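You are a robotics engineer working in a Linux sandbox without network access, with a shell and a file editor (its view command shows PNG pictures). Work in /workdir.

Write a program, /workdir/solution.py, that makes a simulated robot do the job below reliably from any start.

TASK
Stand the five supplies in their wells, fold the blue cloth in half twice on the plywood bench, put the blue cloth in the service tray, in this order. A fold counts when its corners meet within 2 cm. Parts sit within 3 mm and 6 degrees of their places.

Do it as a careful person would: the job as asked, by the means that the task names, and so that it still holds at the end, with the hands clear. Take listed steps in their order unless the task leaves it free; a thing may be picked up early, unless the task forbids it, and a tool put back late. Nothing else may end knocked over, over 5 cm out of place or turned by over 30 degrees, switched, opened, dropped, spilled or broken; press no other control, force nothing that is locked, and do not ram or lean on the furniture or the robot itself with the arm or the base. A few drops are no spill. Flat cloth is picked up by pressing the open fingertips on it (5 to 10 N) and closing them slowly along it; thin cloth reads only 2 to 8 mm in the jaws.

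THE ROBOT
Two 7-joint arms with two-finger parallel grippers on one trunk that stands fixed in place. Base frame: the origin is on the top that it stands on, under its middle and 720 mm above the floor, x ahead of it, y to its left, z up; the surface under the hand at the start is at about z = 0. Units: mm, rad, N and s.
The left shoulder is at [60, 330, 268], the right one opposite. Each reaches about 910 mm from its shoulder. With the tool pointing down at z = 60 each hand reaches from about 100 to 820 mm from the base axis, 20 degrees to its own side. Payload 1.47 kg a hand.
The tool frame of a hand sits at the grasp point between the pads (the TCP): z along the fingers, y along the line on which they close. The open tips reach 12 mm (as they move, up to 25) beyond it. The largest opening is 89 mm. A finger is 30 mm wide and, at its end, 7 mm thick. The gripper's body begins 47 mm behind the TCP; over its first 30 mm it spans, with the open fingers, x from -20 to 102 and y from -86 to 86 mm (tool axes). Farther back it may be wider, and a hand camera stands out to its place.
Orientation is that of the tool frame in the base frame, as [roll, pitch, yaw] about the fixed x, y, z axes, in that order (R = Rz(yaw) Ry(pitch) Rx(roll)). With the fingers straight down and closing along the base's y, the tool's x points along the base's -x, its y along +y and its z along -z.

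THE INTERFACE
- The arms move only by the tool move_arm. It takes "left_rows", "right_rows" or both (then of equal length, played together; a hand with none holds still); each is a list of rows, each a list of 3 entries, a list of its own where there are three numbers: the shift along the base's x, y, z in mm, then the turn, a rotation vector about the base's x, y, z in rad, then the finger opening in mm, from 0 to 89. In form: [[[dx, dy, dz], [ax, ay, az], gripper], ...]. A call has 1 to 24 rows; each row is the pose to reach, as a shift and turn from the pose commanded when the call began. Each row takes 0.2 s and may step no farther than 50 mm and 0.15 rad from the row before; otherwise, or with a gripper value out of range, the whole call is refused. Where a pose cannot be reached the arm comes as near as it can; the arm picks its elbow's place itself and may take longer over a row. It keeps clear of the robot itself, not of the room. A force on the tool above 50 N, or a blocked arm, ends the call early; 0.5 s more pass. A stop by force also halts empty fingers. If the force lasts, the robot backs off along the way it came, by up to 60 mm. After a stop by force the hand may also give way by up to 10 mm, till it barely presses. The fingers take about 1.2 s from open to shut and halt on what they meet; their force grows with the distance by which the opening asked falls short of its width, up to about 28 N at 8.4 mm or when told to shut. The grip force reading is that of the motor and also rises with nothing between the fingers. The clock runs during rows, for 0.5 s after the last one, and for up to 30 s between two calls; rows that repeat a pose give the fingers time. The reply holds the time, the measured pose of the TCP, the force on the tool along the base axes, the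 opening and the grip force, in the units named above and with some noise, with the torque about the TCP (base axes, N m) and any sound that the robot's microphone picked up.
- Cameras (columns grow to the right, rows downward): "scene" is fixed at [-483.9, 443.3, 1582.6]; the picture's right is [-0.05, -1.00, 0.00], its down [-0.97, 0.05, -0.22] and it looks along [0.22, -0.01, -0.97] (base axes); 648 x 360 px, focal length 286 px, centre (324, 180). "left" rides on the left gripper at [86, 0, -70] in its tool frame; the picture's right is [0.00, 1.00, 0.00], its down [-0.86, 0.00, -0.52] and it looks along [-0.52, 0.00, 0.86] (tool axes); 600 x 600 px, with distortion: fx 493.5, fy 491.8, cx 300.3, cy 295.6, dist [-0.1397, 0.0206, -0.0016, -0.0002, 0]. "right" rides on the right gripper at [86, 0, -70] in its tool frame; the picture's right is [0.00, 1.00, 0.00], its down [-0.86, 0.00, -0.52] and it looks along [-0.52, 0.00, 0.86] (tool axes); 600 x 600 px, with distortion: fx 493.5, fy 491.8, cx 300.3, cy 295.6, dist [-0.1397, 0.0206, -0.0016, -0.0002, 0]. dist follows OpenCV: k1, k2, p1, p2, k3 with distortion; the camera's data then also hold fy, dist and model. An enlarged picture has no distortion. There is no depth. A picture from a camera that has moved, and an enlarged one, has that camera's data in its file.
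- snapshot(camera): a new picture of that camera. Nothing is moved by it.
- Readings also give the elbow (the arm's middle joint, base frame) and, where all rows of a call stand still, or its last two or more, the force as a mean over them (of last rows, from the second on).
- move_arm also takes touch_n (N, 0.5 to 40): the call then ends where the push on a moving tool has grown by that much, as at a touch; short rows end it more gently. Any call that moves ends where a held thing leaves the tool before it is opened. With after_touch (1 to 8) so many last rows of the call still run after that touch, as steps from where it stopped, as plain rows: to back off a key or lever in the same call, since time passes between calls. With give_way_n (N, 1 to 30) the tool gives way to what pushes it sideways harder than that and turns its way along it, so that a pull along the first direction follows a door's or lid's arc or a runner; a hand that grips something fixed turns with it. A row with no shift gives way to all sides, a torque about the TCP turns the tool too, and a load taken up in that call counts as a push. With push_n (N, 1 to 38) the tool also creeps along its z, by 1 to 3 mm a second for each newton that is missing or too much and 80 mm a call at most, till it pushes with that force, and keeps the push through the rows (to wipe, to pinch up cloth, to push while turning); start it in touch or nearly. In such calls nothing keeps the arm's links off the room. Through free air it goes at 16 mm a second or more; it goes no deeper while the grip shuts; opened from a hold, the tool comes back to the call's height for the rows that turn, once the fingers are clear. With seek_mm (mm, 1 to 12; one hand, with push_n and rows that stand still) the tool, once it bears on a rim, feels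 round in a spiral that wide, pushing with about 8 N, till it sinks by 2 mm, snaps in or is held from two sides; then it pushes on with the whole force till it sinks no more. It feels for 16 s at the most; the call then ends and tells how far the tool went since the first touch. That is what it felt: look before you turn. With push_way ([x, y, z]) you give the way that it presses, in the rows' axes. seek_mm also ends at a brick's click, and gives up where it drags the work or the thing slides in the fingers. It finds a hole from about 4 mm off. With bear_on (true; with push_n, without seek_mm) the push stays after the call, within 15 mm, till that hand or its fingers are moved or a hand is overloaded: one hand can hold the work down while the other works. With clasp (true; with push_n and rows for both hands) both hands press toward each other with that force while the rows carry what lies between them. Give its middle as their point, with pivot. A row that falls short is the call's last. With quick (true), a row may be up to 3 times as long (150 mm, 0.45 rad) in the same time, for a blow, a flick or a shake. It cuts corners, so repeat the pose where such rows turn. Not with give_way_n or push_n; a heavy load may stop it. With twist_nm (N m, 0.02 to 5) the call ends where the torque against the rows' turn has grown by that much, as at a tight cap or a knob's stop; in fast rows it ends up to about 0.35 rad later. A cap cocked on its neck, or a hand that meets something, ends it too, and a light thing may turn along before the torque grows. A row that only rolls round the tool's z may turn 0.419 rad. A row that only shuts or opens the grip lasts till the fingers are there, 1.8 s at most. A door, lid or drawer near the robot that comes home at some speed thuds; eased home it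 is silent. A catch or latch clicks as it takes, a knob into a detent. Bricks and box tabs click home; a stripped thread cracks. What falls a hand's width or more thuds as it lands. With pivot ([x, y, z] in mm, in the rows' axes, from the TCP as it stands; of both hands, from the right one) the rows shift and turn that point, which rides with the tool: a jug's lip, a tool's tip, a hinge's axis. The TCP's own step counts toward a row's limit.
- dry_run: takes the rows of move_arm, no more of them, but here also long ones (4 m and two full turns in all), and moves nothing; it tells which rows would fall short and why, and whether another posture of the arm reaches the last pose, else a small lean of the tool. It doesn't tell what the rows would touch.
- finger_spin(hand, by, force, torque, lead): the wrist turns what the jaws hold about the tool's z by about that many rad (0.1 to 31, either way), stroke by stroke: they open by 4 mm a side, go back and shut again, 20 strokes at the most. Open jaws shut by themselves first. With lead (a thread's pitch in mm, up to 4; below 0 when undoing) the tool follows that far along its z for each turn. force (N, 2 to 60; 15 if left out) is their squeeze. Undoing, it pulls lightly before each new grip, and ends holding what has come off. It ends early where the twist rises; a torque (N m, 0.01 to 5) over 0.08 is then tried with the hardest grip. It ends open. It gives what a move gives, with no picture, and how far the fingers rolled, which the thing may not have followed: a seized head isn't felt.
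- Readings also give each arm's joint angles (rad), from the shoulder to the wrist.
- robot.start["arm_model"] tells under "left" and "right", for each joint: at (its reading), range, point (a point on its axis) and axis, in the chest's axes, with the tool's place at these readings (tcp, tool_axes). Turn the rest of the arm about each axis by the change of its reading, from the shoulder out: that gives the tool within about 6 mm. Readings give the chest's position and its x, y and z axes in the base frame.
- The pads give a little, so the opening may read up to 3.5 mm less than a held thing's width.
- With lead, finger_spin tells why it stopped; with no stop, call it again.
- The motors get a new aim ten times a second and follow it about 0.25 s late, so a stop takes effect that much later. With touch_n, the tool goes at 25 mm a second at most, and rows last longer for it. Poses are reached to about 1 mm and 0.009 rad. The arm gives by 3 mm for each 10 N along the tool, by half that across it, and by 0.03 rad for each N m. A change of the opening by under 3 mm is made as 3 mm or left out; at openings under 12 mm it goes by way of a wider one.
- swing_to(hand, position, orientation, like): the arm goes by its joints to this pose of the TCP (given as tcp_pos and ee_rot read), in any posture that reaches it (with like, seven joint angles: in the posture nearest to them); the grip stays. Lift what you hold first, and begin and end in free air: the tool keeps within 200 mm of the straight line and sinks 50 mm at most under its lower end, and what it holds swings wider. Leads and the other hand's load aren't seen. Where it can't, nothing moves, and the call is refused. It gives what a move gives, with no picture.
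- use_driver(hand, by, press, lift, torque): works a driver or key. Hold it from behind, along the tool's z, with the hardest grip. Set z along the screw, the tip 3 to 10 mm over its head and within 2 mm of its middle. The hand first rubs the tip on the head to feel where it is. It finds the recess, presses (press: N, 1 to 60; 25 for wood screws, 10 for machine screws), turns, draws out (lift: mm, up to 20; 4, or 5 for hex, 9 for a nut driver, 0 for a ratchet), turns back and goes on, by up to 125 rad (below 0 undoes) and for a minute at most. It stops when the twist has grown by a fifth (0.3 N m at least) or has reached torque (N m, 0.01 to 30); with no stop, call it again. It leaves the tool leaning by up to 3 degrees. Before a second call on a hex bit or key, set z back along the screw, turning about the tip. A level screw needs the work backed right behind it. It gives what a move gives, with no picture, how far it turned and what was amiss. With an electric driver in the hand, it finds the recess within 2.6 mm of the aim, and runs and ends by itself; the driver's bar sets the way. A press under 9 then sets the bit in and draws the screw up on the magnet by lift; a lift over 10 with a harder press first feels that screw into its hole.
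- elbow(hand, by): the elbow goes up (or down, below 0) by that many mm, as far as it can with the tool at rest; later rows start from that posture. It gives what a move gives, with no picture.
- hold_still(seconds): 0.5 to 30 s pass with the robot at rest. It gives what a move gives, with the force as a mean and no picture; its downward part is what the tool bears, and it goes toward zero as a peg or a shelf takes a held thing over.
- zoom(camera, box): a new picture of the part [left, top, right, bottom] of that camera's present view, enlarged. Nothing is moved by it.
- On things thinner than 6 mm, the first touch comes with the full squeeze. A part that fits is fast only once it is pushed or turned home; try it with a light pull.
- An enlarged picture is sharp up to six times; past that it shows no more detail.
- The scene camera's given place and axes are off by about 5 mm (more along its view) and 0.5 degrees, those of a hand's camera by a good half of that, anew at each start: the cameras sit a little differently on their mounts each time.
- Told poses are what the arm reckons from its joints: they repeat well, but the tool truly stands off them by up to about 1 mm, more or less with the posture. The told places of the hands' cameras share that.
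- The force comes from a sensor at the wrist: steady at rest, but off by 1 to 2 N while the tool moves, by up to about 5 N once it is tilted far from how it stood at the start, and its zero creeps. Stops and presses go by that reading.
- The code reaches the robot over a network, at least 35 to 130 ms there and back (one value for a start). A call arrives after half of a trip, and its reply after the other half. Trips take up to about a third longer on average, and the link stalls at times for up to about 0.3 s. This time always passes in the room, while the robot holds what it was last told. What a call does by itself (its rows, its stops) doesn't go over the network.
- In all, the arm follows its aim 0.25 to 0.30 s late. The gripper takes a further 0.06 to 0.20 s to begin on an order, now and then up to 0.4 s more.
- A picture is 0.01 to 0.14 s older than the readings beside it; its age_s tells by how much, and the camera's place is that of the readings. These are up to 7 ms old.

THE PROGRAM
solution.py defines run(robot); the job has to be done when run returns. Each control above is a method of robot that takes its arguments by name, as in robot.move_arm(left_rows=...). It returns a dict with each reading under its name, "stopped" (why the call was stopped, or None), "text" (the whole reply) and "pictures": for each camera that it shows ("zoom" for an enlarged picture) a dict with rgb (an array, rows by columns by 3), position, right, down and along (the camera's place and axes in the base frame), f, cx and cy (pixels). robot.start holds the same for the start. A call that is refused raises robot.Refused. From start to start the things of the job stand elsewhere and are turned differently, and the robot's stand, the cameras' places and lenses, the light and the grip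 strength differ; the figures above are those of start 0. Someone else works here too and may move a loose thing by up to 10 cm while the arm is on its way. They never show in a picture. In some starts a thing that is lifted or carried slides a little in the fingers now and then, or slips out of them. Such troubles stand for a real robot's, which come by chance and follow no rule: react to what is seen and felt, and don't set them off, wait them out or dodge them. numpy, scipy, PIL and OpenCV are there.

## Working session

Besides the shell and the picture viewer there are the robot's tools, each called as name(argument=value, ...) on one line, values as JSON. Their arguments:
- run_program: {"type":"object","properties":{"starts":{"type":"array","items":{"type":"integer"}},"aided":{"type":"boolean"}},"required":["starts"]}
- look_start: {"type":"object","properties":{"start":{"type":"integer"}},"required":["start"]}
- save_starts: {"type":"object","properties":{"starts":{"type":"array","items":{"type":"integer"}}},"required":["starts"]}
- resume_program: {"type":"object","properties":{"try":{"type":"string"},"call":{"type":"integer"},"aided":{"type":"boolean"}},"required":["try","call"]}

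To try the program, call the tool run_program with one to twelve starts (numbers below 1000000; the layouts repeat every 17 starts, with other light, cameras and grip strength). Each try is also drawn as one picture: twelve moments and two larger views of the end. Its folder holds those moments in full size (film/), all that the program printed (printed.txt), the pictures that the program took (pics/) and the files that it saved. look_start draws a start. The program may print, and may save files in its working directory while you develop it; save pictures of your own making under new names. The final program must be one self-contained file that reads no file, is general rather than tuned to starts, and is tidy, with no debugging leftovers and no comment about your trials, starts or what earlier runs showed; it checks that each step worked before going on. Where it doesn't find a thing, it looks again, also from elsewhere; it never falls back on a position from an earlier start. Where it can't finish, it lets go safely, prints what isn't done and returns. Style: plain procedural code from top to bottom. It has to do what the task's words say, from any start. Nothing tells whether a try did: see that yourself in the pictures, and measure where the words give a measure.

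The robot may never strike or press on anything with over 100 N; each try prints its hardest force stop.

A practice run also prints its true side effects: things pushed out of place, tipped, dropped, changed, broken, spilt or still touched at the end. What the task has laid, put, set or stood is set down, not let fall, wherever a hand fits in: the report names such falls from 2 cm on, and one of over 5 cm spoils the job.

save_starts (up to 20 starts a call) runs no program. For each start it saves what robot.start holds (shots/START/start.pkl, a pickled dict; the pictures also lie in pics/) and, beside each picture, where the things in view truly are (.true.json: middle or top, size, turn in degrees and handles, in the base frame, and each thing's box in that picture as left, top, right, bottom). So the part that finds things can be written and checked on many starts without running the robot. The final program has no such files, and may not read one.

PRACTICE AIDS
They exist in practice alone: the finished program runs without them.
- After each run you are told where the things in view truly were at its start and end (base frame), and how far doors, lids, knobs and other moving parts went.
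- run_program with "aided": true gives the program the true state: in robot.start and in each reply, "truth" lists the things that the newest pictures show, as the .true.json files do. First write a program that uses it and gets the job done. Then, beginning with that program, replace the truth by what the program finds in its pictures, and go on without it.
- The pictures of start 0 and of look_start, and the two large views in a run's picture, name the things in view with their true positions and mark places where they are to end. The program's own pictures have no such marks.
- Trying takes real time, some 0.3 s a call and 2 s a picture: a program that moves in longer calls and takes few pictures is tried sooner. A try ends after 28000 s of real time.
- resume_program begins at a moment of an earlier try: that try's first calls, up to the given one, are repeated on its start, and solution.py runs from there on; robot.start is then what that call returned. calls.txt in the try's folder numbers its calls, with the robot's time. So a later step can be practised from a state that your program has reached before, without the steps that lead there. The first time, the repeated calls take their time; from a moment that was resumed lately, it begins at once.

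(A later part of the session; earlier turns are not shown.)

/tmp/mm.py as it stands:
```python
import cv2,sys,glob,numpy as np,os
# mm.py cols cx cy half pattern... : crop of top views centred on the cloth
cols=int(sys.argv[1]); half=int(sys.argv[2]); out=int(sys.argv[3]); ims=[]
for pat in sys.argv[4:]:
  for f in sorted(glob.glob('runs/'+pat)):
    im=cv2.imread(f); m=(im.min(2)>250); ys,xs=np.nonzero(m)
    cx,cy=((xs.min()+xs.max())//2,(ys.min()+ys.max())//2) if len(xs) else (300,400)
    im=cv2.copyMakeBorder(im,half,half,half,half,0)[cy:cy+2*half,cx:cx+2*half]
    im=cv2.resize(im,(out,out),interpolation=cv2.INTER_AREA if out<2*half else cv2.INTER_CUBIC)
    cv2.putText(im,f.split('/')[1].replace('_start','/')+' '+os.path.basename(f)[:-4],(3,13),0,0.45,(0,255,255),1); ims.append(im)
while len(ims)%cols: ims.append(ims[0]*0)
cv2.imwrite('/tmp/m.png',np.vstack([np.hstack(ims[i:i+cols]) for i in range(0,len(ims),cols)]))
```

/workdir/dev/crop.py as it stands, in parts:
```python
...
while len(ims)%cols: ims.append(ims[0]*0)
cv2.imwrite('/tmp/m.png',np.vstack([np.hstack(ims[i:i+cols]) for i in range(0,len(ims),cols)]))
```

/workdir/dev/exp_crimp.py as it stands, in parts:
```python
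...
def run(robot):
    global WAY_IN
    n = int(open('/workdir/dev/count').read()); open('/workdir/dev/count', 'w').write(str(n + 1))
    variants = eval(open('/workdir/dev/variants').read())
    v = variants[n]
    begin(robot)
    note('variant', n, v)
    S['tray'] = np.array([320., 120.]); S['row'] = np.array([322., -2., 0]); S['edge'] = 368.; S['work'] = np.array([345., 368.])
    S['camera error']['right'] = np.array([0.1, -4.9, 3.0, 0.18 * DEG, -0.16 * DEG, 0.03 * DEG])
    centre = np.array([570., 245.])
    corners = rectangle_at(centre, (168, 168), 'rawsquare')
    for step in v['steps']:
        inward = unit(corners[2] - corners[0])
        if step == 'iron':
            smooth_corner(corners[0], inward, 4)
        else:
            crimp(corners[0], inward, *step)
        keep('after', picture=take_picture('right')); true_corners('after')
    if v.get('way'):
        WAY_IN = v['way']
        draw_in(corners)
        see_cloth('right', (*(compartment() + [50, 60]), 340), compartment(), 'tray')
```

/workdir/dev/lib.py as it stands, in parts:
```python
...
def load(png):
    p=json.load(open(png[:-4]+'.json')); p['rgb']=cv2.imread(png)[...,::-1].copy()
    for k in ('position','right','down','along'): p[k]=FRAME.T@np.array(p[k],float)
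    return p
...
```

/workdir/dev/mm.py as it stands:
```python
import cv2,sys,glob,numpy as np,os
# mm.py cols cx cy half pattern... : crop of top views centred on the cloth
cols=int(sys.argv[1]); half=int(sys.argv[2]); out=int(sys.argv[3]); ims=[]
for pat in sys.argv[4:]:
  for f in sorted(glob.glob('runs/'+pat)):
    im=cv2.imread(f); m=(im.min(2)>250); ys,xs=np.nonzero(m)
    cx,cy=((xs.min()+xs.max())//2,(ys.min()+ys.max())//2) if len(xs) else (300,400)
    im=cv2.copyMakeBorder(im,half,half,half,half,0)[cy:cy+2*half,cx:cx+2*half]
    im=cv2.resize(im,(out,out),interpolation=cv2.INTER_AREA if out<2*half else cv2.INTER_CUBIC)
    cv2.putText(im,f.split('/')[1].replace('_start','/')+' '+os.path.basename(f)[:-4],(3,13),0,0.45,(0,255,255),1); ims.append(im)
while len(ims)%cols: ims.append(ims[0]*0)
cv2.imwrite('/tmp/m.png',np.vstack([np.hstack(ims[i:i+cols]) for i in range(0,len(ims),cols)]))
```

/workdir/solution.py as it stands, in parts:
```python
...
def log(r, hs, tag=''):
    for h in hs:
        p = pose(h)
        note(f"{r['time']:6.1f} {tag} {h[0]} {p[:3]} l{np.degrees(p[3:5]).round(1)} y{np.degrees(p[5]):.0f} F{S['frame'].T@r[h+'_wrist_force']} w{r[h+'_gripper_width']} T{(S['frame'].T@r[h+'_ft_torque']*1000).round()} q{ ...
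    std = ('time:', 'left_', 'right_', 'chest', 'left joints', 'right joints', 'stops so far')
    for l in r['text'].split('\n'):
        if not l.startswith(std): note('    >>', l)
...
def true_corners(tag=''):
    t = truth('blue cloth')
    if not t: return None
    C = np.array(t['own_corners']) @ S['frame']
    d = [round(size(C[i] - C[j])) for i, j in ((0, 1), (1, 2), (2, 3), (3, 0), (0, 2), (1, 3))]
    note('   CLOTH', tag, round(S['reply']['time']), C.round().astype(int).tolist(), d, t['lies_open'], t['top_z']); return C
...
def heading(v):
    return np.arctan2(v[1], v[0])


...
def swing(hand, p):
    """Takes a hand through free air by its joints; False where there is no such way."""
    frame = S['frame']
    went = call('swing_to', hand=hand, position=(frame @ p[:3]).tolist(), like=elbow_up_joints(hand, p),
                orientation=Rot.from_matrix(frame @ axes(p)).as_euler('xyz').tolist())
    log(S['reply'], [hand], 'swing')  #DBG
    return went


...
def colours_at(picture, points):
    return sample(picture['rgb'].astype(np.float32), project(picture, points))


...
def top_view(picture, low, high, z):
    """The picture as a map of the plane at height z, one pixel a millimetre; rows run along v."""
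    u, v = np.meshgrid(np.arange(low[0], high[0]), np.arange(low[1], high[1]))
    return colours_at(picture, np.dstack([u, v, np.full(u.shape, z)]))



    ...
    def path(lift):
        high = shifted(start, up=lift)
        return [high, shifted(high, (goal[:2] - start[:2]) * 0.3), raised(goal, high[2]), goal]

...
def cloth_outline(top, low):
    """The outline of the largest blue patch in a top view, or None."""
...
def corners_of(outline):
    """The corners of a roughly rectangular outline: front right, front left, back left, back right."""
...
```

View /tmp/m2.png

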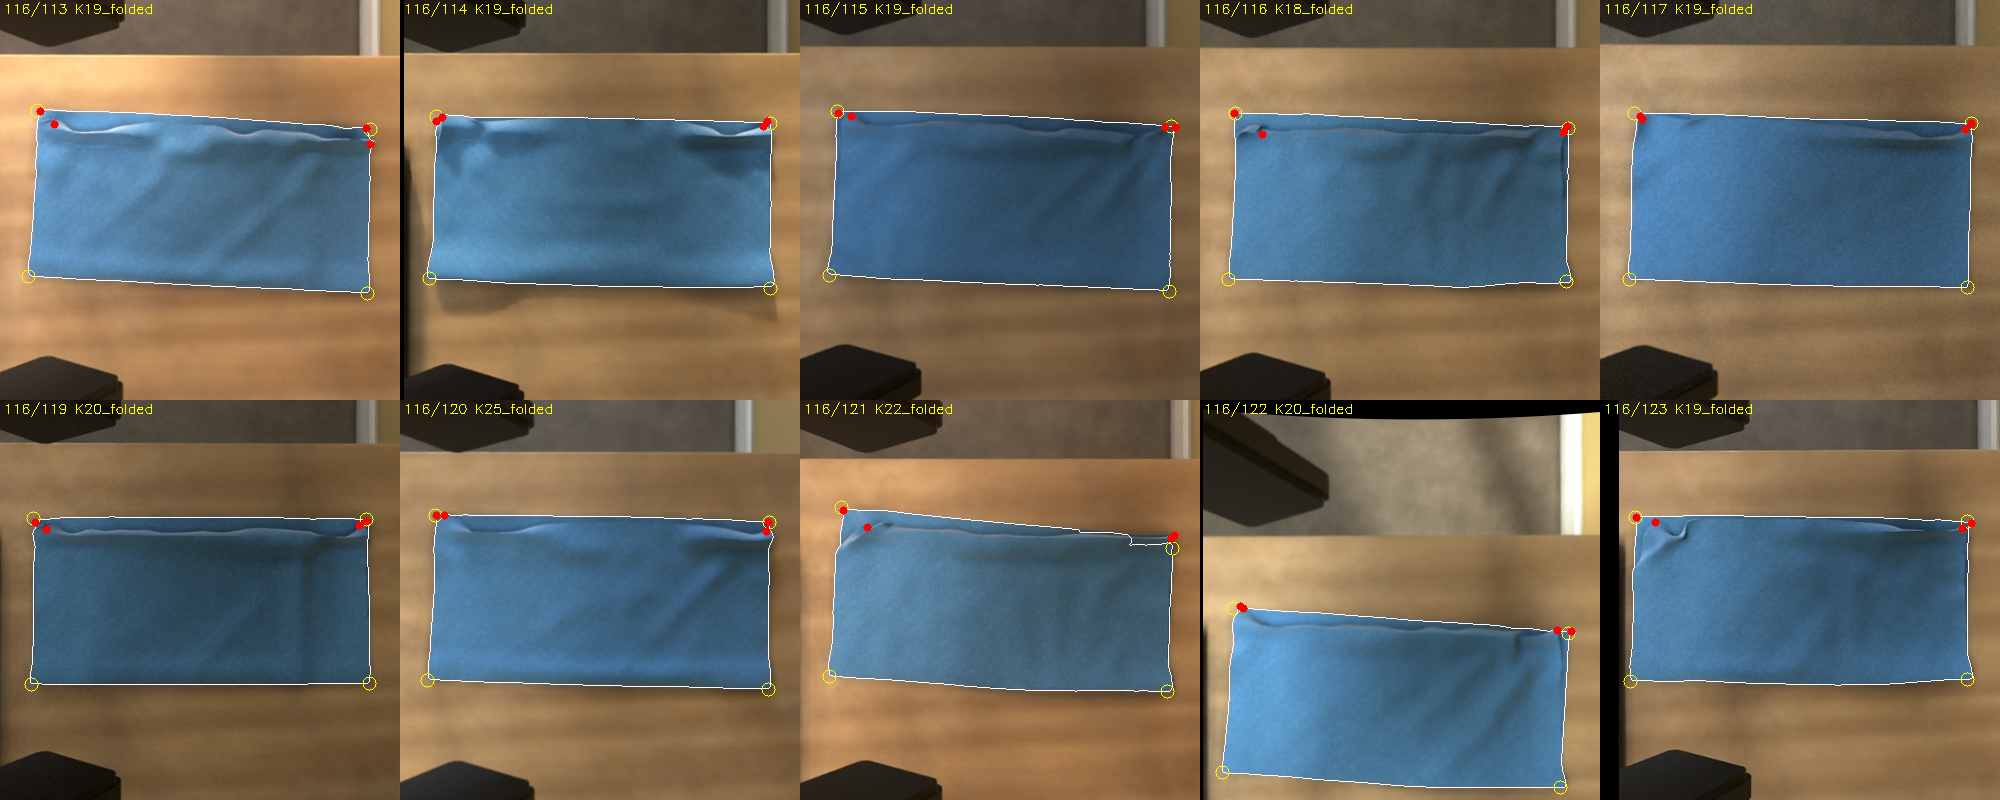

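View /tmp/m1.png

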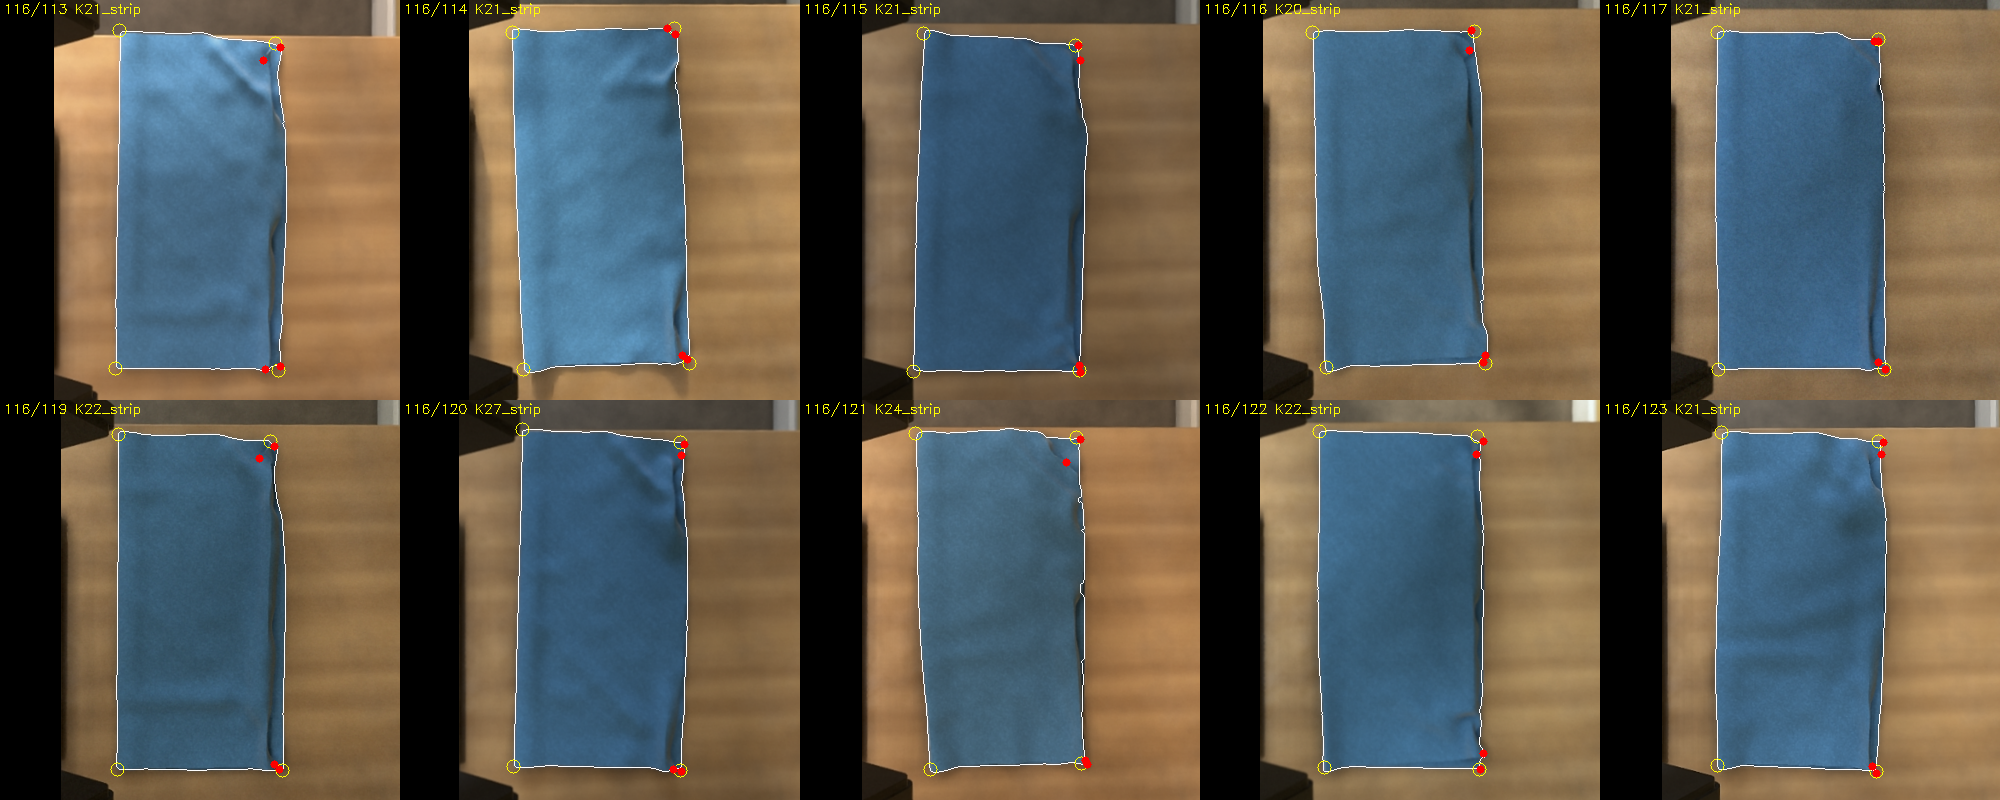

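```bash
cd /workdir; cat > dev/corner_crop.py <<'E'
import sys,glob,pickle,numpy as np,cv2,os
sys.path.insert(0,'/workdir'); os.chdir('/tmp')
import solution as s
os.chdir('/workdir')
ims=[]
for pat in sys.argv[2:]:
  for f in sorted(glob.glob('runs/'+pat)):
    d=pickle.load(open(f,'rb')); pic=d['picture']
    t=[t for t in d['truth'] if t['name']=='blue cloth' and 'centre' in t][0]; C=np.array(t['own_corners'])@d['frame']
    c=np.median(C[:,:2],0)
    g=np.arange(-55,20,0.25); u,v=np.meshgrid(c[0]+g,c[1]+g)
    im=s.colours_at(pic,np.dstack([u,v,np.full(u.shape,7.)]))
    im=np.clip((im-0)*200/np.percentile(im[...,2],90),0,255).astype(np.uint8)[...,::-1].copy()
    for p in C:
        q=pic['position']+(p-pic['position'])*(7-pic['position'][2])/(p[2]-pic['position'][2])
        cv2.circle(im,tuple(((q[:2]-c+55)*4).astype(int)),3,(0,0,255) if p[2]==C[:,2].max() else (0,255,255),-1)
    im=im[::-1].copy(); D=np.linalg.norm(C[:,None]-C,axis=2).max()
    cv2.putText(im,f.split('/')[1].replace('_start','/')+f' {D:.0f}',(3,14),0,0.5,(0,255,255),1); ims.append(im)
cols=int(sys.argv[1])
while len(ims)%cols: ims.append(ims[0]*0)
cv2.imwrite('/tmp/m.png',np.vstack([np.hstack(ims[i:i+cols]) for i in range(0,len(ims),cols)]))
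E
python3 dev/corner_crop.py 6 '115_*/K*_square.pkl' '116_*/K*_square.pkl'
cat > dev/skew.py <<'E'
import sys,glob,pickle,numpy as np,cv2,os,re,json
sys.path.insert(0,'/workdir'); os.chdir('/tmp')
import solution as s
os.chdir('/workdir')
def corners(f):
    d=pickle.load(open(f,'rb')); low=np.round([d['tray'][0]+124,-400])
    o=s.cloth_outline(s.top_view(d['picture'],low,(low[0]+640,500),3.),low)
    t=[t for t in d['truth'] if t['name']=='blue cloth' and 'centre' in t][0]; C=np.array(t['own_corners'])@d['frame']
    return s.corners_of(o),C,o
def truec(f):
    d=pickle.load(open(f,'rb'));t=[t for t in d['truth'] if t['name']=='blue cloth' and 'centre' in t][0]; return np.array(t['own_corners'])@d['frame']
rows=[]
for run in sorted(sum([glob.glob('runs/'+p) for p in sys.argv[1:]],[])):
    fs=sorted(glob.glob(run+'/K*_strip.pkl')); fr=sorted(glob.glob(run+'/K*_rawstrip.pkl')); fq=sorted(glob.glob(run+'/K*_rawsquare.pkl'))
    if not(fs and fr and fq): continue
    c,C,o=corners(fs[0]); r,R,_=corners(fr[0]); Q=truec(fq[0])
    order=None
    for l in open(run+'/log.txt'):
        m=re.match(r'\s+CLOTH (\w+) (\d+) (\[\[.*\]\]) ',l)
        if m and m[1]=='ahead':
            A=np.array(json.loads(m[3]),float); top=np.argsort(-A[:,2])[:2]; bot=[k for k in range(4) if k not in top]
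            tl,tr=sorted(top,key=lambda k:A[k,0]); bl,br=sorted(bot,key=lambda k:A[k,0]); order=[tl,bl,br,tr]
        if m and m[1]=='folded': break
    h=lambda v:np.degrees(s.heading(v))
    used=h(c[0]+c[3]-c[1]-c[2])
    alts=[h(r[0]+r[3]-r[1]-r[2]),h(r[0]-r[3])-90,h(r[1]-r[2])-90,h(c[0]-c[3])-90,h(c[1]-c[2])-90,h(C[order[1]]-C[order[2]])-90]
    split=Q[order[1]]-Q[order[2]]
    rows.append([*(np.array(alts)-used),*split[:2]])
    print(run[5:],np.round(rows[-1],1))
rows=np.array(rows); ok=abs(rows[:,-2])<30
for k,n in enumerate(['raw ends','raw open','raw closed','open','closed','true open']):
    x,y=rows[ok,k],rows[ok,-2]; p=np.polyfit(x,y,1); print(n,np.round(p,2),'r',np.corrcoef(x,y)[0,1].round(2),'resid',np.std(y-np.polyval(p,x)).round(1),'of',np.std(y).round(1))
E
python3 dev/skew.py '115_*' '116_*'
```

```text
115_start100 [-3.6 -2.4 -2.7 -0.4  0.2 -0.2 -0.   2.8]
115_start101 [ -1.5   0.3  -1.4  -0.5  -0.2   1.8 -13.4  17.7]
115_start102 [ 2.8  2.7  2.6  1.9  1.2  2.1  2.8 -1.4]
115_start103 [ 3.   2.9  3.1  2.3  1.2  2.2 -2.8 -0. ]
115_start104 [ 1.1  0.5  0.5  1.3  0.7  1.5 -3.5  2.1]
115_start105 [ 5.7  3.8  4.4  0.7  0.6 -0.2  4.2  1.4]
115_start106 [ 3.8  2.2  2.3  1.1  0.5 -0.   0.7  0.7]
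115_start107 [ 1.1  1.   0.6  0.2  0.  -0.1  2.8  0. ]
115_start108 [-1.7 -1.4 -1.3 -0.7 -0.   0.1 -1.4  7.1]
115_start109 [ 3.2  4.   2.8  3.5  0.9  2.2 -0.   4.2]
115_start110 [-0.9 -0.4 -0.7  0.4  0.9  1.3 11.3  5.7]
115_start111 [  1.7   2.4   2.2   2.2   1.4   2.4 -10.6  -3.5]
116_start113 [ 4.7  3.9  4.4  3.3  2.1  2.6 -1.4  2.8]
116_start114 [ 2.   1.8  0.9  0.8  0.2  1.6 -5.7  1.4]
116_start115 [ 4.6  3.3  2.8  2.9  0.4  2.5 -2.1 -2.1]
116_start116 [2.5 1.4 2.7 1.1 1.6 1.2 0.  1.4]
116_start117 [  2.7   2.6   2.6   2.4   1.5   2.3 -12.   -2.1]
116_start119 [  4.    3.7   3.5   3.3   1.1   2.1 -14.1  -5.7]
116_start120 [  4.    4.3   3.8   3.1   1.6   2.5  33.2 -37.5]
116_start121 [  5.5   2.9   5.6   0.5   2.2   0.8 -26.2   3.5]
116_start122 [ 3.6  2.7  4.4  1.5  2.1  0.8 48.8 -3.5]
116_start123 [ 5.8  5.1  5.9  2.1  1.8  1.3  2.8 -1.4]
raw ends [-0.5 -2.2] r -0.16 resid 8.0 of 8.1
raw open [-0.6 -2.2] r -0.15 resid 8.0 of 8.1
raw closed [-0.8 -1.9] r -0.22 resid 7.9 of 8.1
open [-0.3 -2.9] r -0.06 resid 8.1 of 8.1
closed [-2.9 -0.8] r -0.25 resid 7.9 of 8.1
true open [-2.2 -0.4] r -0.26 resid 7.8 of 8.1
```

View /tmp/m.png

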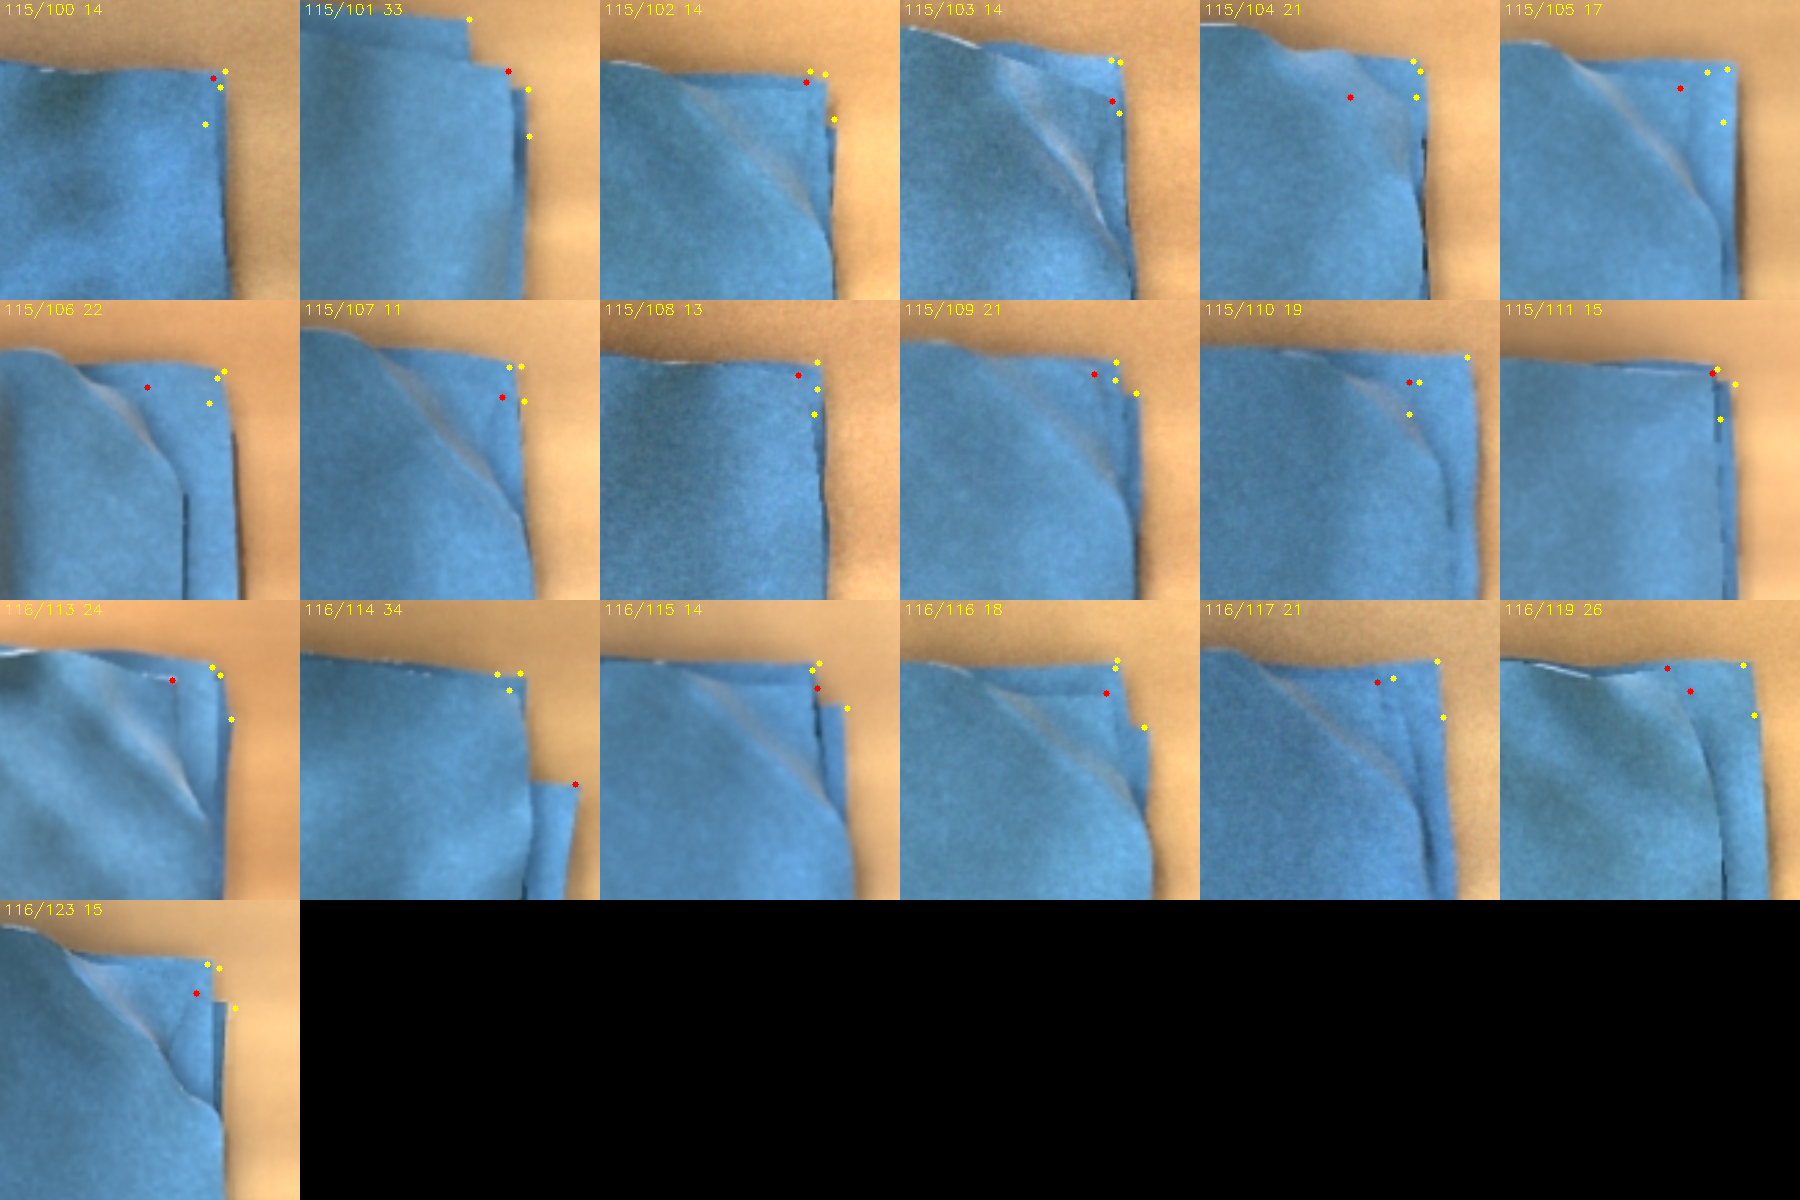

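```bash
cd /workdir; python3 dev/errs2.py '10[78]_*' | cut -c1-175; grep -h 'land_edge(a' runs/107_*/solution.py runs/108_*/solution.py runs/094_*/solution.py | sort | uniq -c; f=$(ls -d runs/108_* | head -1); sed -n '/^def smooth_corner/,/^def /p; /^def finish_fold/,/^def /p; /^def fold_second/,/^def /p' $f/solution.py
```

```text
107_start67
    193 strip  L(  0,  2,  4) R(  6, -8, 15)  18  sides [336 164 339 166.] [2,5,1,1] 56  sides [166 339 166 335.] [5,1,1,2] 56  pinche 3.6 4.8
    255 square TL(  2,  0, 16) BL(  0,  0,  3) BR( -0, -0,  1) TR(  2, -9,  1) max  18 flat   9  sides [169 173 174 173.] [1,2,2,5] 29  sides [170 172 174 173.] [1,1,2,5] 29  
    299 tray   TL(  1, -1, 30) BL( -0,  1, 25) BR(  0, -1, 22) TR(  1, -9, 20) max  13 flat  10
107_start68
    184 strip  L(  8, 10,  2) R(  3,  2, -1)  13  sides [341 162 337 165.] [6,2,1,1] 56  sides [163 339 166 339.] [1,1,1,5] 56  pinche 4.5 3.5
    243 square TL(  0, -6,  8) BL(  2,  2,  3) BR( -2, -2,  1) TR(  0,-10,  1) max  12 flat  12  sides [168 172 167 176.] [2,2,2,5] 29  sides [168 171 168 176.] [3,2,1,5] 28  
    289 tray   TL( -1, -2, 30) BL( -0,  1, 31) BR(  0, -1, 27) TR(  1, -9, 25) max  13 flat  11
107_start69
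107_start70
    203 strip  L( 12, 12, 14) R(  6,  1,  1)  22  sides [336 166 341 166.] [4,2,2,1] 56  sides [167 341 167 336.] [2,1,6,5] 56  pinche 4.4 3.6
    260 square TL(-12, -8, 18) BL( -2,  4,  2) BR(  2, -4,  3) TR(  2,-10,  1) max  23 flat  16  sides [171 174 169 174.] [4,2,2,6] 29  sides [171 173 170 172.] [4,0,2,6] 29  
    303 tray   TL(-13, -1, 28) BL(  0,  5, 23) BR( -0, -5, 25) TR(  0,-11, 23) max  18 flat  17
107_start71
107_start72
    206 strip  L(  7, 13,  4) R( 15,  2,  1)  15  sides [337 164 340 168.] [7,2,2,2] 56  sides [164 340 168 338.] [2,1,3,7] 56  pinche 3.9 3.1
    267 square TL( -0, -2, 12) BL(  0,  2,  3) BR( -0, -2,  1) TR(  6,-14,  2) max  17 flat  17  sides [172 174 170 175.] [4,1,2,6] 29  sides [171 173 171 173.] [4,1,2,6] 29  
    310 tray   TL(  1, -3, 30) BL( -0,  3, 27) BR(  0, -3, 24) TR(  1,-13, 21) max  17 flat  16
107_start73
    202 strip  L( -3, 13,  4) R(  3, -5, 16)  17  sides [335 161 341 164.] [0,2,0,2] 56  sides [161 341 166 334.] [2,1,2,0] 56  pinche 3.5 3.8
    256 square TL( 14,-14,  5) BL(  1, -0,  4) BR( -1,  0,  3) TR( -7,  2,  1) max  27 flat  27  sides [185 176 167 168.] [11,9,4,1] 2  sides [185 178 168 167.] [11,12,3,1]   
    299 tray   TL(  3,-20, 25) BL(  1, -0, 10) BR( -1,  0,  8) TR( -4,  1,  5) max  30 flat  23
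107_start74
    174 strip  L(  2, 11, -2) R( 13,  4,  2)  14  sides [339 167 341 168.] [7,1,2,1] 57  sides [165 340 168 340.] [0,2,8,6] 56  pinche 4.4 2.9  pinche 4.4 2.3
    247 square TL(126,-59,  4) BL(  2,  2,  8) BR( -2, -2,  1) TR(126,-59,  1) max 141 flat 141  sides [232 172 160 260.] [89,3,0,1] 3
107_start75
    272 strip  L(  0, 15,  4) R( 16,  3,  2)  16  sides [343 164 340 166.] [9,1,1,1] 56  sides [163 340 167 343.] [0,1,7,11] 5  pinche 4.0 3.6
    327 square TL( -4, -4, 18) BL( -4,  8,  7) BR(  4, -8,  7) TR(  8,-14,  4) max  25 flat  25  sides [180 172 169 182.] [12,1,1,5] 3  sides [179 172 168 180.] [11,0,2,3] 2  
    369 tray   TL( -2, -0, 28) BL( -1,  8, 25) BR(  1, -8, 29) TR(  1,-13, 27) max  21 flat  21
107_start76
    250 strip  L(  4, 13,  4) R( 13, -3,  2)  14  sides [339 166 342 169.] [5,1,1,2] 57  sides [165 341 168 339.] [1,1,6,6] 56  pinche 3.7 4.4
    305 square TL( -3, -2, 12) BL( -2,  4,  5) BR(  2, -4,  3) TR(  0,-12,  1) max  17 flat  16  sides [173 172 170 172.] [4,1,1,3] 29  sides [173 171 171 170.] [4,0,1,2] 29  
    349 tray   TL( -2,  1, 40) BL( -0,  3, 39) BR(  0, -3, 36) TR(  1,-10, 33) max  15 flat  14
107_start77
107_start83
    218 strip  L( 14, 24, 11) R( 12,  5,  1)  30  sides [341 157 340 166.] [11,1,0,1] 5  sides [159 340 167 339.] [1,0,9,12] 5  pinche 3.9 3.5
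    274 square TL(-16,-18, 20) BL(  0,  4,  8) BR(  0, -4,  4) TR(  1, -8,  1) max  30 flat  28  sides [169 174 170 174.] [2,1,2,5] 29  sides [170 174 171 172.] [2,0,2,4] 29  
    317 tray   TL(-24, -9, 25) BL(  0,  4, 32) BR( -0, -4, 27) TR(  0, -9, 27) max  28 flat  27
108_start84
    196 rawstr L( 31, 27, 21) R( 13,-10,  7)  46  sides [335 167 337 165.] [0,2,1,1] 56
    220 strip  L(  9,  9, 16) R( 19, -6,  4)  20  sides [335 166 337 164.] [1,1,0,1] 56  misfit 1.5  sides [167 338 167 332.] [1,1,2,1] 56  pinche 4.8 4.4
    276 rawsqu TL( -6, -6, 20) BL(  0,  2,  3) BR( -0, -2,  2) TR(  2,-16,  2) max  22 flat  17  sides [170 172 168 169.] [3,1,2,4] 28
    289 square TL( -2, -6, 21) BL(  0,  2,  3) BR( -0, -2,  1) TR(  4,-16,  2) max  22 flat  17  sides [169 170 169 170.] [3,1,1,3] 28  misfit 2.5  sides [169 170 169 171.] [2
    334 tray   TL( -6, -9, 28) BL(  1,  0,  9) BR( -1, -0,  7) TR(  3, -8,  8) max  23 flat  11  in tra  [169 172 164 173.] [2,1,4,4]
    350 tray   TL(-20,  5, 28) BL(  0,  1,  8) BR( -0, -1,  7) TR(  3,-10,  8) max  34 flat  28  in tra  [173 175 165 169.] [8,1,6,2]
108_start85
    225 rawstr L( 19,  3,  2) R( 17,  1,  1)  19  sides [339 166 336 166.] [5,3,2,1] 56
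    247 strip  L( 18,  3,  2) R( 15,  2,  2)  18  sides [339 166 337 166.] [6,2,2,0] 56  misfit 6.3  sides [166 337 168 338.] [3,2,1,6] 56  pinche 3.5 4.5
    303 rawsqu TL( -5,  4,  3) BL( -1,  1,  2) BR(  1, -1,  1) TR(  1,-10,  1) max  15 flat  15  sides [170 173 169 170.] [5,2,2,3] 28
    316 square TL( -3,  4,  2) BL( -1,  2,  2) BR(  1, -2,  1) TR(  1,-10,  1) max  14 flat  14  sides [170 172 168 170.] [4,2,2,3] 28  misfit 4.4  sides [170 171 169 171.] [6
    360 tray   TL( -3,  2, 14) BL( -0,  2, 12) BR(  0, -2, 12) TR(  1, -6, 11) max   9 flat   9  in tra  [172 173 165 174.] [3,2,2,9]
    372 tray   TL(-31, 34,  5) BL( -6, 11,  5) BR(  6,-11, 11) TR(  6,-15, 11) max  62 flat  62  in tra  [203 172 164 189.] [34,1,5,1]
108_start86
    264 rawstr L( 11,  4,  5) R( 20, -1, 16)  26  sides [337 170 340 170.] [5,2,2,1] 57
    285 strip  L(  9,  4,  4) R( 14,  1,  9)  17  sides [340 166 339 169.] [5,2,2,1] 57  misfit 5.3  sides [167 340 170 336.] [1,1,1,6] 57  pinche 4.3 4.3
    337 rawsqu TL( -6, -1, 12) BL(  0,  1,  3) BR( -0, -1,  2) TR( -0,-11,  1) max  16 flat  12  sides [171 174 171 173.] [2,2,3,3] 29
    350 square TL( -4, -1,  9) BL(  0,  1,  3) BR( -0, -1,  2) TR( -2,-10,  1) max  12 flat  11  sides [171 173 171 173.] [3,3,3,3] 29  misfit 5.5  sides [170 173 172 174.] [3
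    392 tray   TL( -4, -2, 18) BL( -0,  1, 18) BR(  0, -1, 13) TR(  1, -6,  8) max  13 flat   8  in tra  [172 174 163 174.] [2,1,4,5]
    404 tray   TL(-32, 33,  9) BL( -3,  7,  8) BR(  3, -7, 12) TR(  3,-14,  7) max  59 flat  59  in tra  [200 175 162 186.] [32,2,8,2]
108_start87
    186 rawstr L( 24, 19, 23) R( 11,  2,  1)  38  sides [338 165 337 164.] [7,2,3,2] 55
    208 strip  L(  3, 11, 14) R(  7,  2,  2)  18  sides [339 165 337 163.] [6,2,3,1] 55  misfit 5.7  sides [165 339 166 335.] [1,2,1,7] 55  pinche 3.7 3.1
    263 rawsqu TL(-10, -5, 18) BL(  0,  1,  5) BR( -0, -1,  3) TR(  0, -8,  1) max  20 flat  13  sides [168 173 170 170.] [2,2,2,5] 28
    276 square TL( -9, -4, 19) BL(  0,  1,  5) BR(  0, -1,  3) TR(  2, -8,  1) max  21 flat  12  sides [169 171 170 171.] [3,5,2,4] 28  misfit 3.2  sides [169 171 170 171.] [3
    319 tray   TL(-14, -6, 27) BL( -1,  1,  9) BR(  1, -1,  8) TR(  1, -5,  5) max  27 flat  16  in tra  [169 172 164 173.] [1,3,3,5]
    334 tray   TL(-30, 13, 25) BL( -7,  9,  6) BR(  7, -9, 13) TR( 10,-15,  8) max  52 flat  49  in tra  [190 171 164 167.] [16,1,6,1]
    346 tray   TL(-44, 27, 21) BL( -7,  9,  6) BR(  7, -9, 13) TR(  9,-15,  9) max  69 flat  68  in tra  [203 170 163 172.] [24,1,5,1]
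108_start88
108_start89
108_start90
    219 rawstr L( 28, 28, 32) R(  1, -3,  2)  51  sides [333 166 342 166.] [3,0,1,2] 56
    241 strip  L( 22, 27, 30) R(  0,  0,  2)  46  sides [338 164 342 167.] [1,1,1,2] 56  misfit 6.0  sides [164 341 168 336.] [0,1,2,1] 56  pinche 3.7 4.0
    302 rawsqu TL(-11,-11, 31) BL(  1,  1,  2) BR( -1, -1,  1) TR(  3, -9,  1) max  34 flat  17  sides [169 175 171 171.] [2,1,2,5] 29
    314 square TL( -8,-11, 32) BL(  2,  1,  2) BR( -2, -1,  1) TR(  4, -9,  1) max  34 flat  16  sides [170 173 172 171.] [3,7,1,4] 29  misfit 5.1  sides [169 173 172 172.] [2
    358 tray   TL(-20,-13, 39) BL(  1,  1,  7) BR( -1, -1,  5) TR(  1, -7,  5) max  41 flat  25  in tra  [173 175 158 173.] [3,2,5,4]
    373 tray   TL(-37, 11, 40) BL( -2,  4,  5) BR(  2, -4,  5) TR(  8,-17,  5) max  63 flat  53  in tra  [188 178 160 156.] [13,1,9,3]
    389 tray   TL(-43, 26, 30) BL( -2,  4,  5) BR(  2, -4,  5) TR(  7,-18,  5) max  71 flat  66  in tra  [194 177 156 174.] [20,4,8,0]
108_start91
108_start92
    180 rawstr L( 18, 15, 14) R( 10, -3, 13)  27  sides [331 163 340 164.] [3,1,3,1] 55
    203 strip  L( 13, 15, 15) R(  3,  0,  9)  25  sides [336 165 341 166.] [2,3,2,2] 55  misfit 4.9  sides [163 340 165 333.] [2,1,9,1] 55  pinche 3.2 4.3
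    266 rawsqu TL(-10,-16, 21) BL(  2,  0,  5) BR( -2, -0,  1) TR(  8,-13,  1) max  27 flat  20  sides [169 174 166 175.] [5,1,2,1] 29
    279 square TL( -8,-14, 21) BL(  2,  1,  4) BR( -2, -1,  1) TR(  8,-14,  1) max  25 flat  18  sides [170 172 168 174.] [8,23,2,1] 2  misfit 7.8  sides [171 173 168 174.] [7
    324 tray   TL(-12,-13, 25) BL(  2, -1, 10) BR( -2,  1,  5) TR(  8,-13,  5) max  28 flat  20  in tra  [176 172 161 179.] [9,3,1,1]
    339 tray   TL(-18, -4, 22) BL( -0,  2,  9) BR(  0, -2,  6) TR( 14,-23,  5) max  41 flat  37  in tra  [187 173 161 175.] [19,1,3,2]
108_start93
108_start94
108_start95
     12             land_edge(a + [1, -5], b + [1, -8])
     24             land_edge(a + [2, -2], b + [2, -6])
     36 def land_edge(a, b):
def smooth_corner(corner, inward, layers=1):
    """Strokes a corner outward with the shut fingers, and presses it flat."""
    yaw = heading(across(inward) * -np.sign(across(inward)[0]))

    def at(inside, z):
        p = leaning('right', (*(corner + inward * inside), 0), [0, 0, tip_length(0)], yaw, grip=0)
        return shifted(p, up=z - tip_height(p))
    travel('right', at(65, 80))
    move({'right': [at(65, 4.3 + 0.7 * layers), at(12, 3.8 + 0.7 * layers)]}, step=10)
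    press({'right': [pose('right')] * 7}, 8)
    move({'right': [shifted(pose('right'), up=60)]})


# ---------------------------------------------------------------- folding the cloth

# The way of the held edge onto the far one: distance before it, height, degrees that the fingers point forward.
LANDING = ((90, 93, 22), (55, 58, 20), (20, 28, 15), (-10, 12, 5), (-10, 7, 0))
# The way of the closed corner into the tray, which leaves the square in line with it: place from its middle, height, degrees of heading.
WAY_IN = ((100, 53, 65, 95), (40, 48, 62, 95), (-40, 42, 48, 98), (-67, 22, 36, 105), (-65, -35, 20, 125), (-63, -62, 11, 133))


def holding(hand, at, z, angle, lean, roll):
def finish_fold(centre, sides, free, slack, tag):
    """Smooths the free corners of a fold; gives all its corners, or None where the outline shows that the layers don't meet."""
    park('left')
    corners = rectangle_at(centre, sides, 'raw' + tag)
    if corners is None:
        return None
    for k in free:
        smooth_corner(corners[k], unit(unit(corners[k - 1] - corners[k]) + unit(corners[k + 1] - corners[k])), 4 // len(free))
    corners = rectangle_at(centre, sides, tag)
    if corners is None:
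        return None
    misfit = max(*(sides_of(corners) - [*sides, *sides]), *[gap_at(S['outline'], corners[k]) for k in free])
    note('   note misfit', tag, round(misfit, 1))  #DBG
    if tag == 'square' and P.get('near'):  #DBG
        outline = S['outline']; see_cloth('right', (*(corners[0] - 18), 180), corners[0] - 18, 'near'); S['outline'] = outline  #DBG
    return corners if misfit < slack else None


def fold_first(folded, slack):
def fold_second(corners, slack):
    """Turns the strip end-on, lifts it by its middle line so that its halves hang together, and drags it over the front edge onto the bench.

    The right hand's fingertips stand on the very edge of the lower layer, or they would take the upper one alone."""
    along, goal = unit(corners[0] - corners[1]), np.array([S['tray'][0] + 250, S['edge'] - 200])
    slide(corners.mean(0), heading(along) - 90 * DEG, goal - corners.mean(0), -90 * DEG - heading(along))
    corners = rectangle_at(goal + V * 20, (SIDE / 2, SIDE), 'turned')
    if corners is None:
        return None
    along = unit(corners[0] + corners[3] - corners[1] - corners[2])
    middle = corners.mean(0) + across(along) * 3
    rim = (S['outline'][abs((S['outline'] - middle) @ across(along)) < 22] - middle) @ along
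    poses = {'left': scoop_pose('left', middle + along * (np.median(rim[rim < 0]) + 10), along, 24, 36),
             'right': scoop_pose('right', middle + along * np.median(rim[rim > 0]), along, -11, 36)}
    for hand in reversed(poses):
        travel(hand, backed_off(shifted(poses[hand], up=60), 60))
    pinch_ridge(poses)
    for further, lean, width in ((0, -14, 50), (-3, -20, 56)):
        if opening('right') < 3.1:
            press({'right': [shifted(pose('right'), grip=w) for w in np.arange(12, 46, 3.5)]}, 6)
            pinch_ridge({'right': scoop_pose('right', middle + along * (np.median(rim[rim > 0]) + further), along, lean, width)})
    for hand in HANDS:
        note_hold(hand)
    S['edge grips'] = {hand: ((held_at(hand)[:2] - middle) @ along + side, poses[hand][3:5] @ along) for hand, side in zip(HANDS, (-1, 1))}
    hang = np.array([middle[0], S['edge'] + 35])
    if carry_edge([(middle, z, 0) for z in (16, 40, 200)], heading(along), 25) and carry_edge([(hang, 200, 0), (hang, 50, 0)], 0, 35):
        take_picture('scene'); true_corners('way')  #DBG
        carry_edge([(hang - V * back, z, 0) for back, z in ((120, 45), (225, 30), (235, 7))], 0, 20)
    open_out(HANDS, V)
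    return finish_fold(hang - V * 155, (SIDE / 2, SIDE / 2), (0,), slack, 'square')


def draw_in(corners):
```

```bash
cd /workdir; sed -e "s/K\*_strip.pkl/K*_turned.pkl/; s/K\*_rawstrip.pkl/K*_turned.pkl/; s/K\*_rawsquare.pkl/K*_*square.pkl/" dev/skew.py > dev/skew2.py; python3 dev/skew2.py '107_*' '108_*'; python3 dev/mm.py 7 280 280 '116_start11[28]/K*_[bwt]*.png'; grep -E 'note (pinched|span|clear|refused)|>>' runs/116_start118/log.txt | cut -c1-110 | tr '\n' ';' | sed 's/ *note //g'
```

```text
107_start67 [ 0.  -0.5 -0.6 -0.5 -0.6 -0.5  1.4  0. ]
107_start68 [ 0.   0.1 -0.5  0.1 -0.5 -0.7  4.2  4.2]
107_start70 [ 0.  -0.7 -0.7 -0.7 -0.7 -0.7 -2.8  8.5]
107_start72 [0.  0.6 0.  0.6 0.  0.6 0.7 4.9]
107_start73 [ 0.  -0.6 -1.6 -0.6 -1.6 -0.1  2.1 -0.7]
107_start74 [0.  1.7 1.2 1.7 1.2 1.6 4.2 2.8]
107_start75 [ 0.   1.6  0.8  1.6  0.8  1.6 -9.2 14.8]
107_start76 [ 0.   1.5  0.9  1.5  0.9  1.4 -3.5  6.4]
107_start83 [ 0.   1.2 -0.1  1.2 -0.1  1.3  0.   8.5]
108_start84 [ 0.  -0.5 -0.5 -0.5 -0.5 -0.8  1.4  2.8]
108_start85 [ 0.   0.8  0.4  0.8  0.4  0.4 -2.1  2.1]
108_start86 [0.  1.2 0.7 1.2 0.7 0.8 1.4 1.4]
108_start87 [0.  0.7 0.5 0.7 0.5 0.5 0.7 2.1]
108_start90 [ 0.   0.5 -0.2  0.5 -0.2 -0.3  2.8  1.4]
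108_start92 [ 0.  -0.  -0.3 -0.  -0.3 -0.2  4.2  0. ]
 ** On entry to DLASCL parameter number  4 had an illegal value
 ** On entry to DLASCL parameter number  4 had an illegal value
 ** On entry to DLASCL parameter number  4 had an illegal value
 ** On entry to DLASCL parameter number  4 had an illegal value
 ** On entry to DLASCL parameter number  5 had an illegal value
 ** On entry to DLASCL parameter number  4 had an illegal value
clear poses 16;pinched right 36.0 3.8;clear poses 12;pinched left 36.0 2.8;span 356 371 2.8 3.8;clear poses 16;pinched right 36.0 0.0;clear poses 16;    >> stopped in row 2 (right hand): the held thing left the tool; the commanded pose is now the measured one;pinched right 36.0 0.0;clear poses 16;pinched right 36.0 0.3;clear poses 16;pinched right 20.0 2.4;clear poses 16;pinched right 36.0 3.1;clear poses 13;pinched left 36.0 3.5;span 364 379 3.5 3.1;clear poses 16;pinched right 36.0 2.1;span 347 345 3.5 2.1;clear poses 16;pinched right 36.0 3.1;span 383 381 3.5 3.1;clear poses 16;pinched right 20.0 0.0;clear poses 16;pinched right 23.0 1.8;clear poses 16;pinched right 36.0 3.5;clear poses 13;pinched left 36.0 3.8;span 327 342 3.8 3.1;clear poses 16;pinched right 36.0 1.8;clear poses 16;pinched right 36.0 3.8;clear poses 13;pinched left 36.0 2.8;span 379 394 2.8 3.5;clear poses 16;pinched right 36.0 3.8;clear poses 16;pinched right 20.0 0.0;clear poses 16;pinched right 23.0 0.0;clear poses 16;pinched right 20.0 2.4;span 379 377 2.8 2.4;
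numpy/lib/_polynomial_impl.py:674: RuntimeWarning: invalid value encountered in divide
  lhs /= scale
Traceback (most recent call last):
  File "/workdir/dev/skew2.py", line 32, in <module>
    x,y=rows[ok,k],rows[ok,-2]; p=np.polyfit(x,y,1); print(n,np.round(p,2),'r',np.corrcoef(x,y)[0,1].round(2),'resid',np.std(y-np.polyval(p,x)).round(1),'of',np.std(y).round(1))
                                  ~~~~~~~~~~^^^^^^^
numpy.linalg.LinAlgError: SVD did not converge in Linear Least Squares
```

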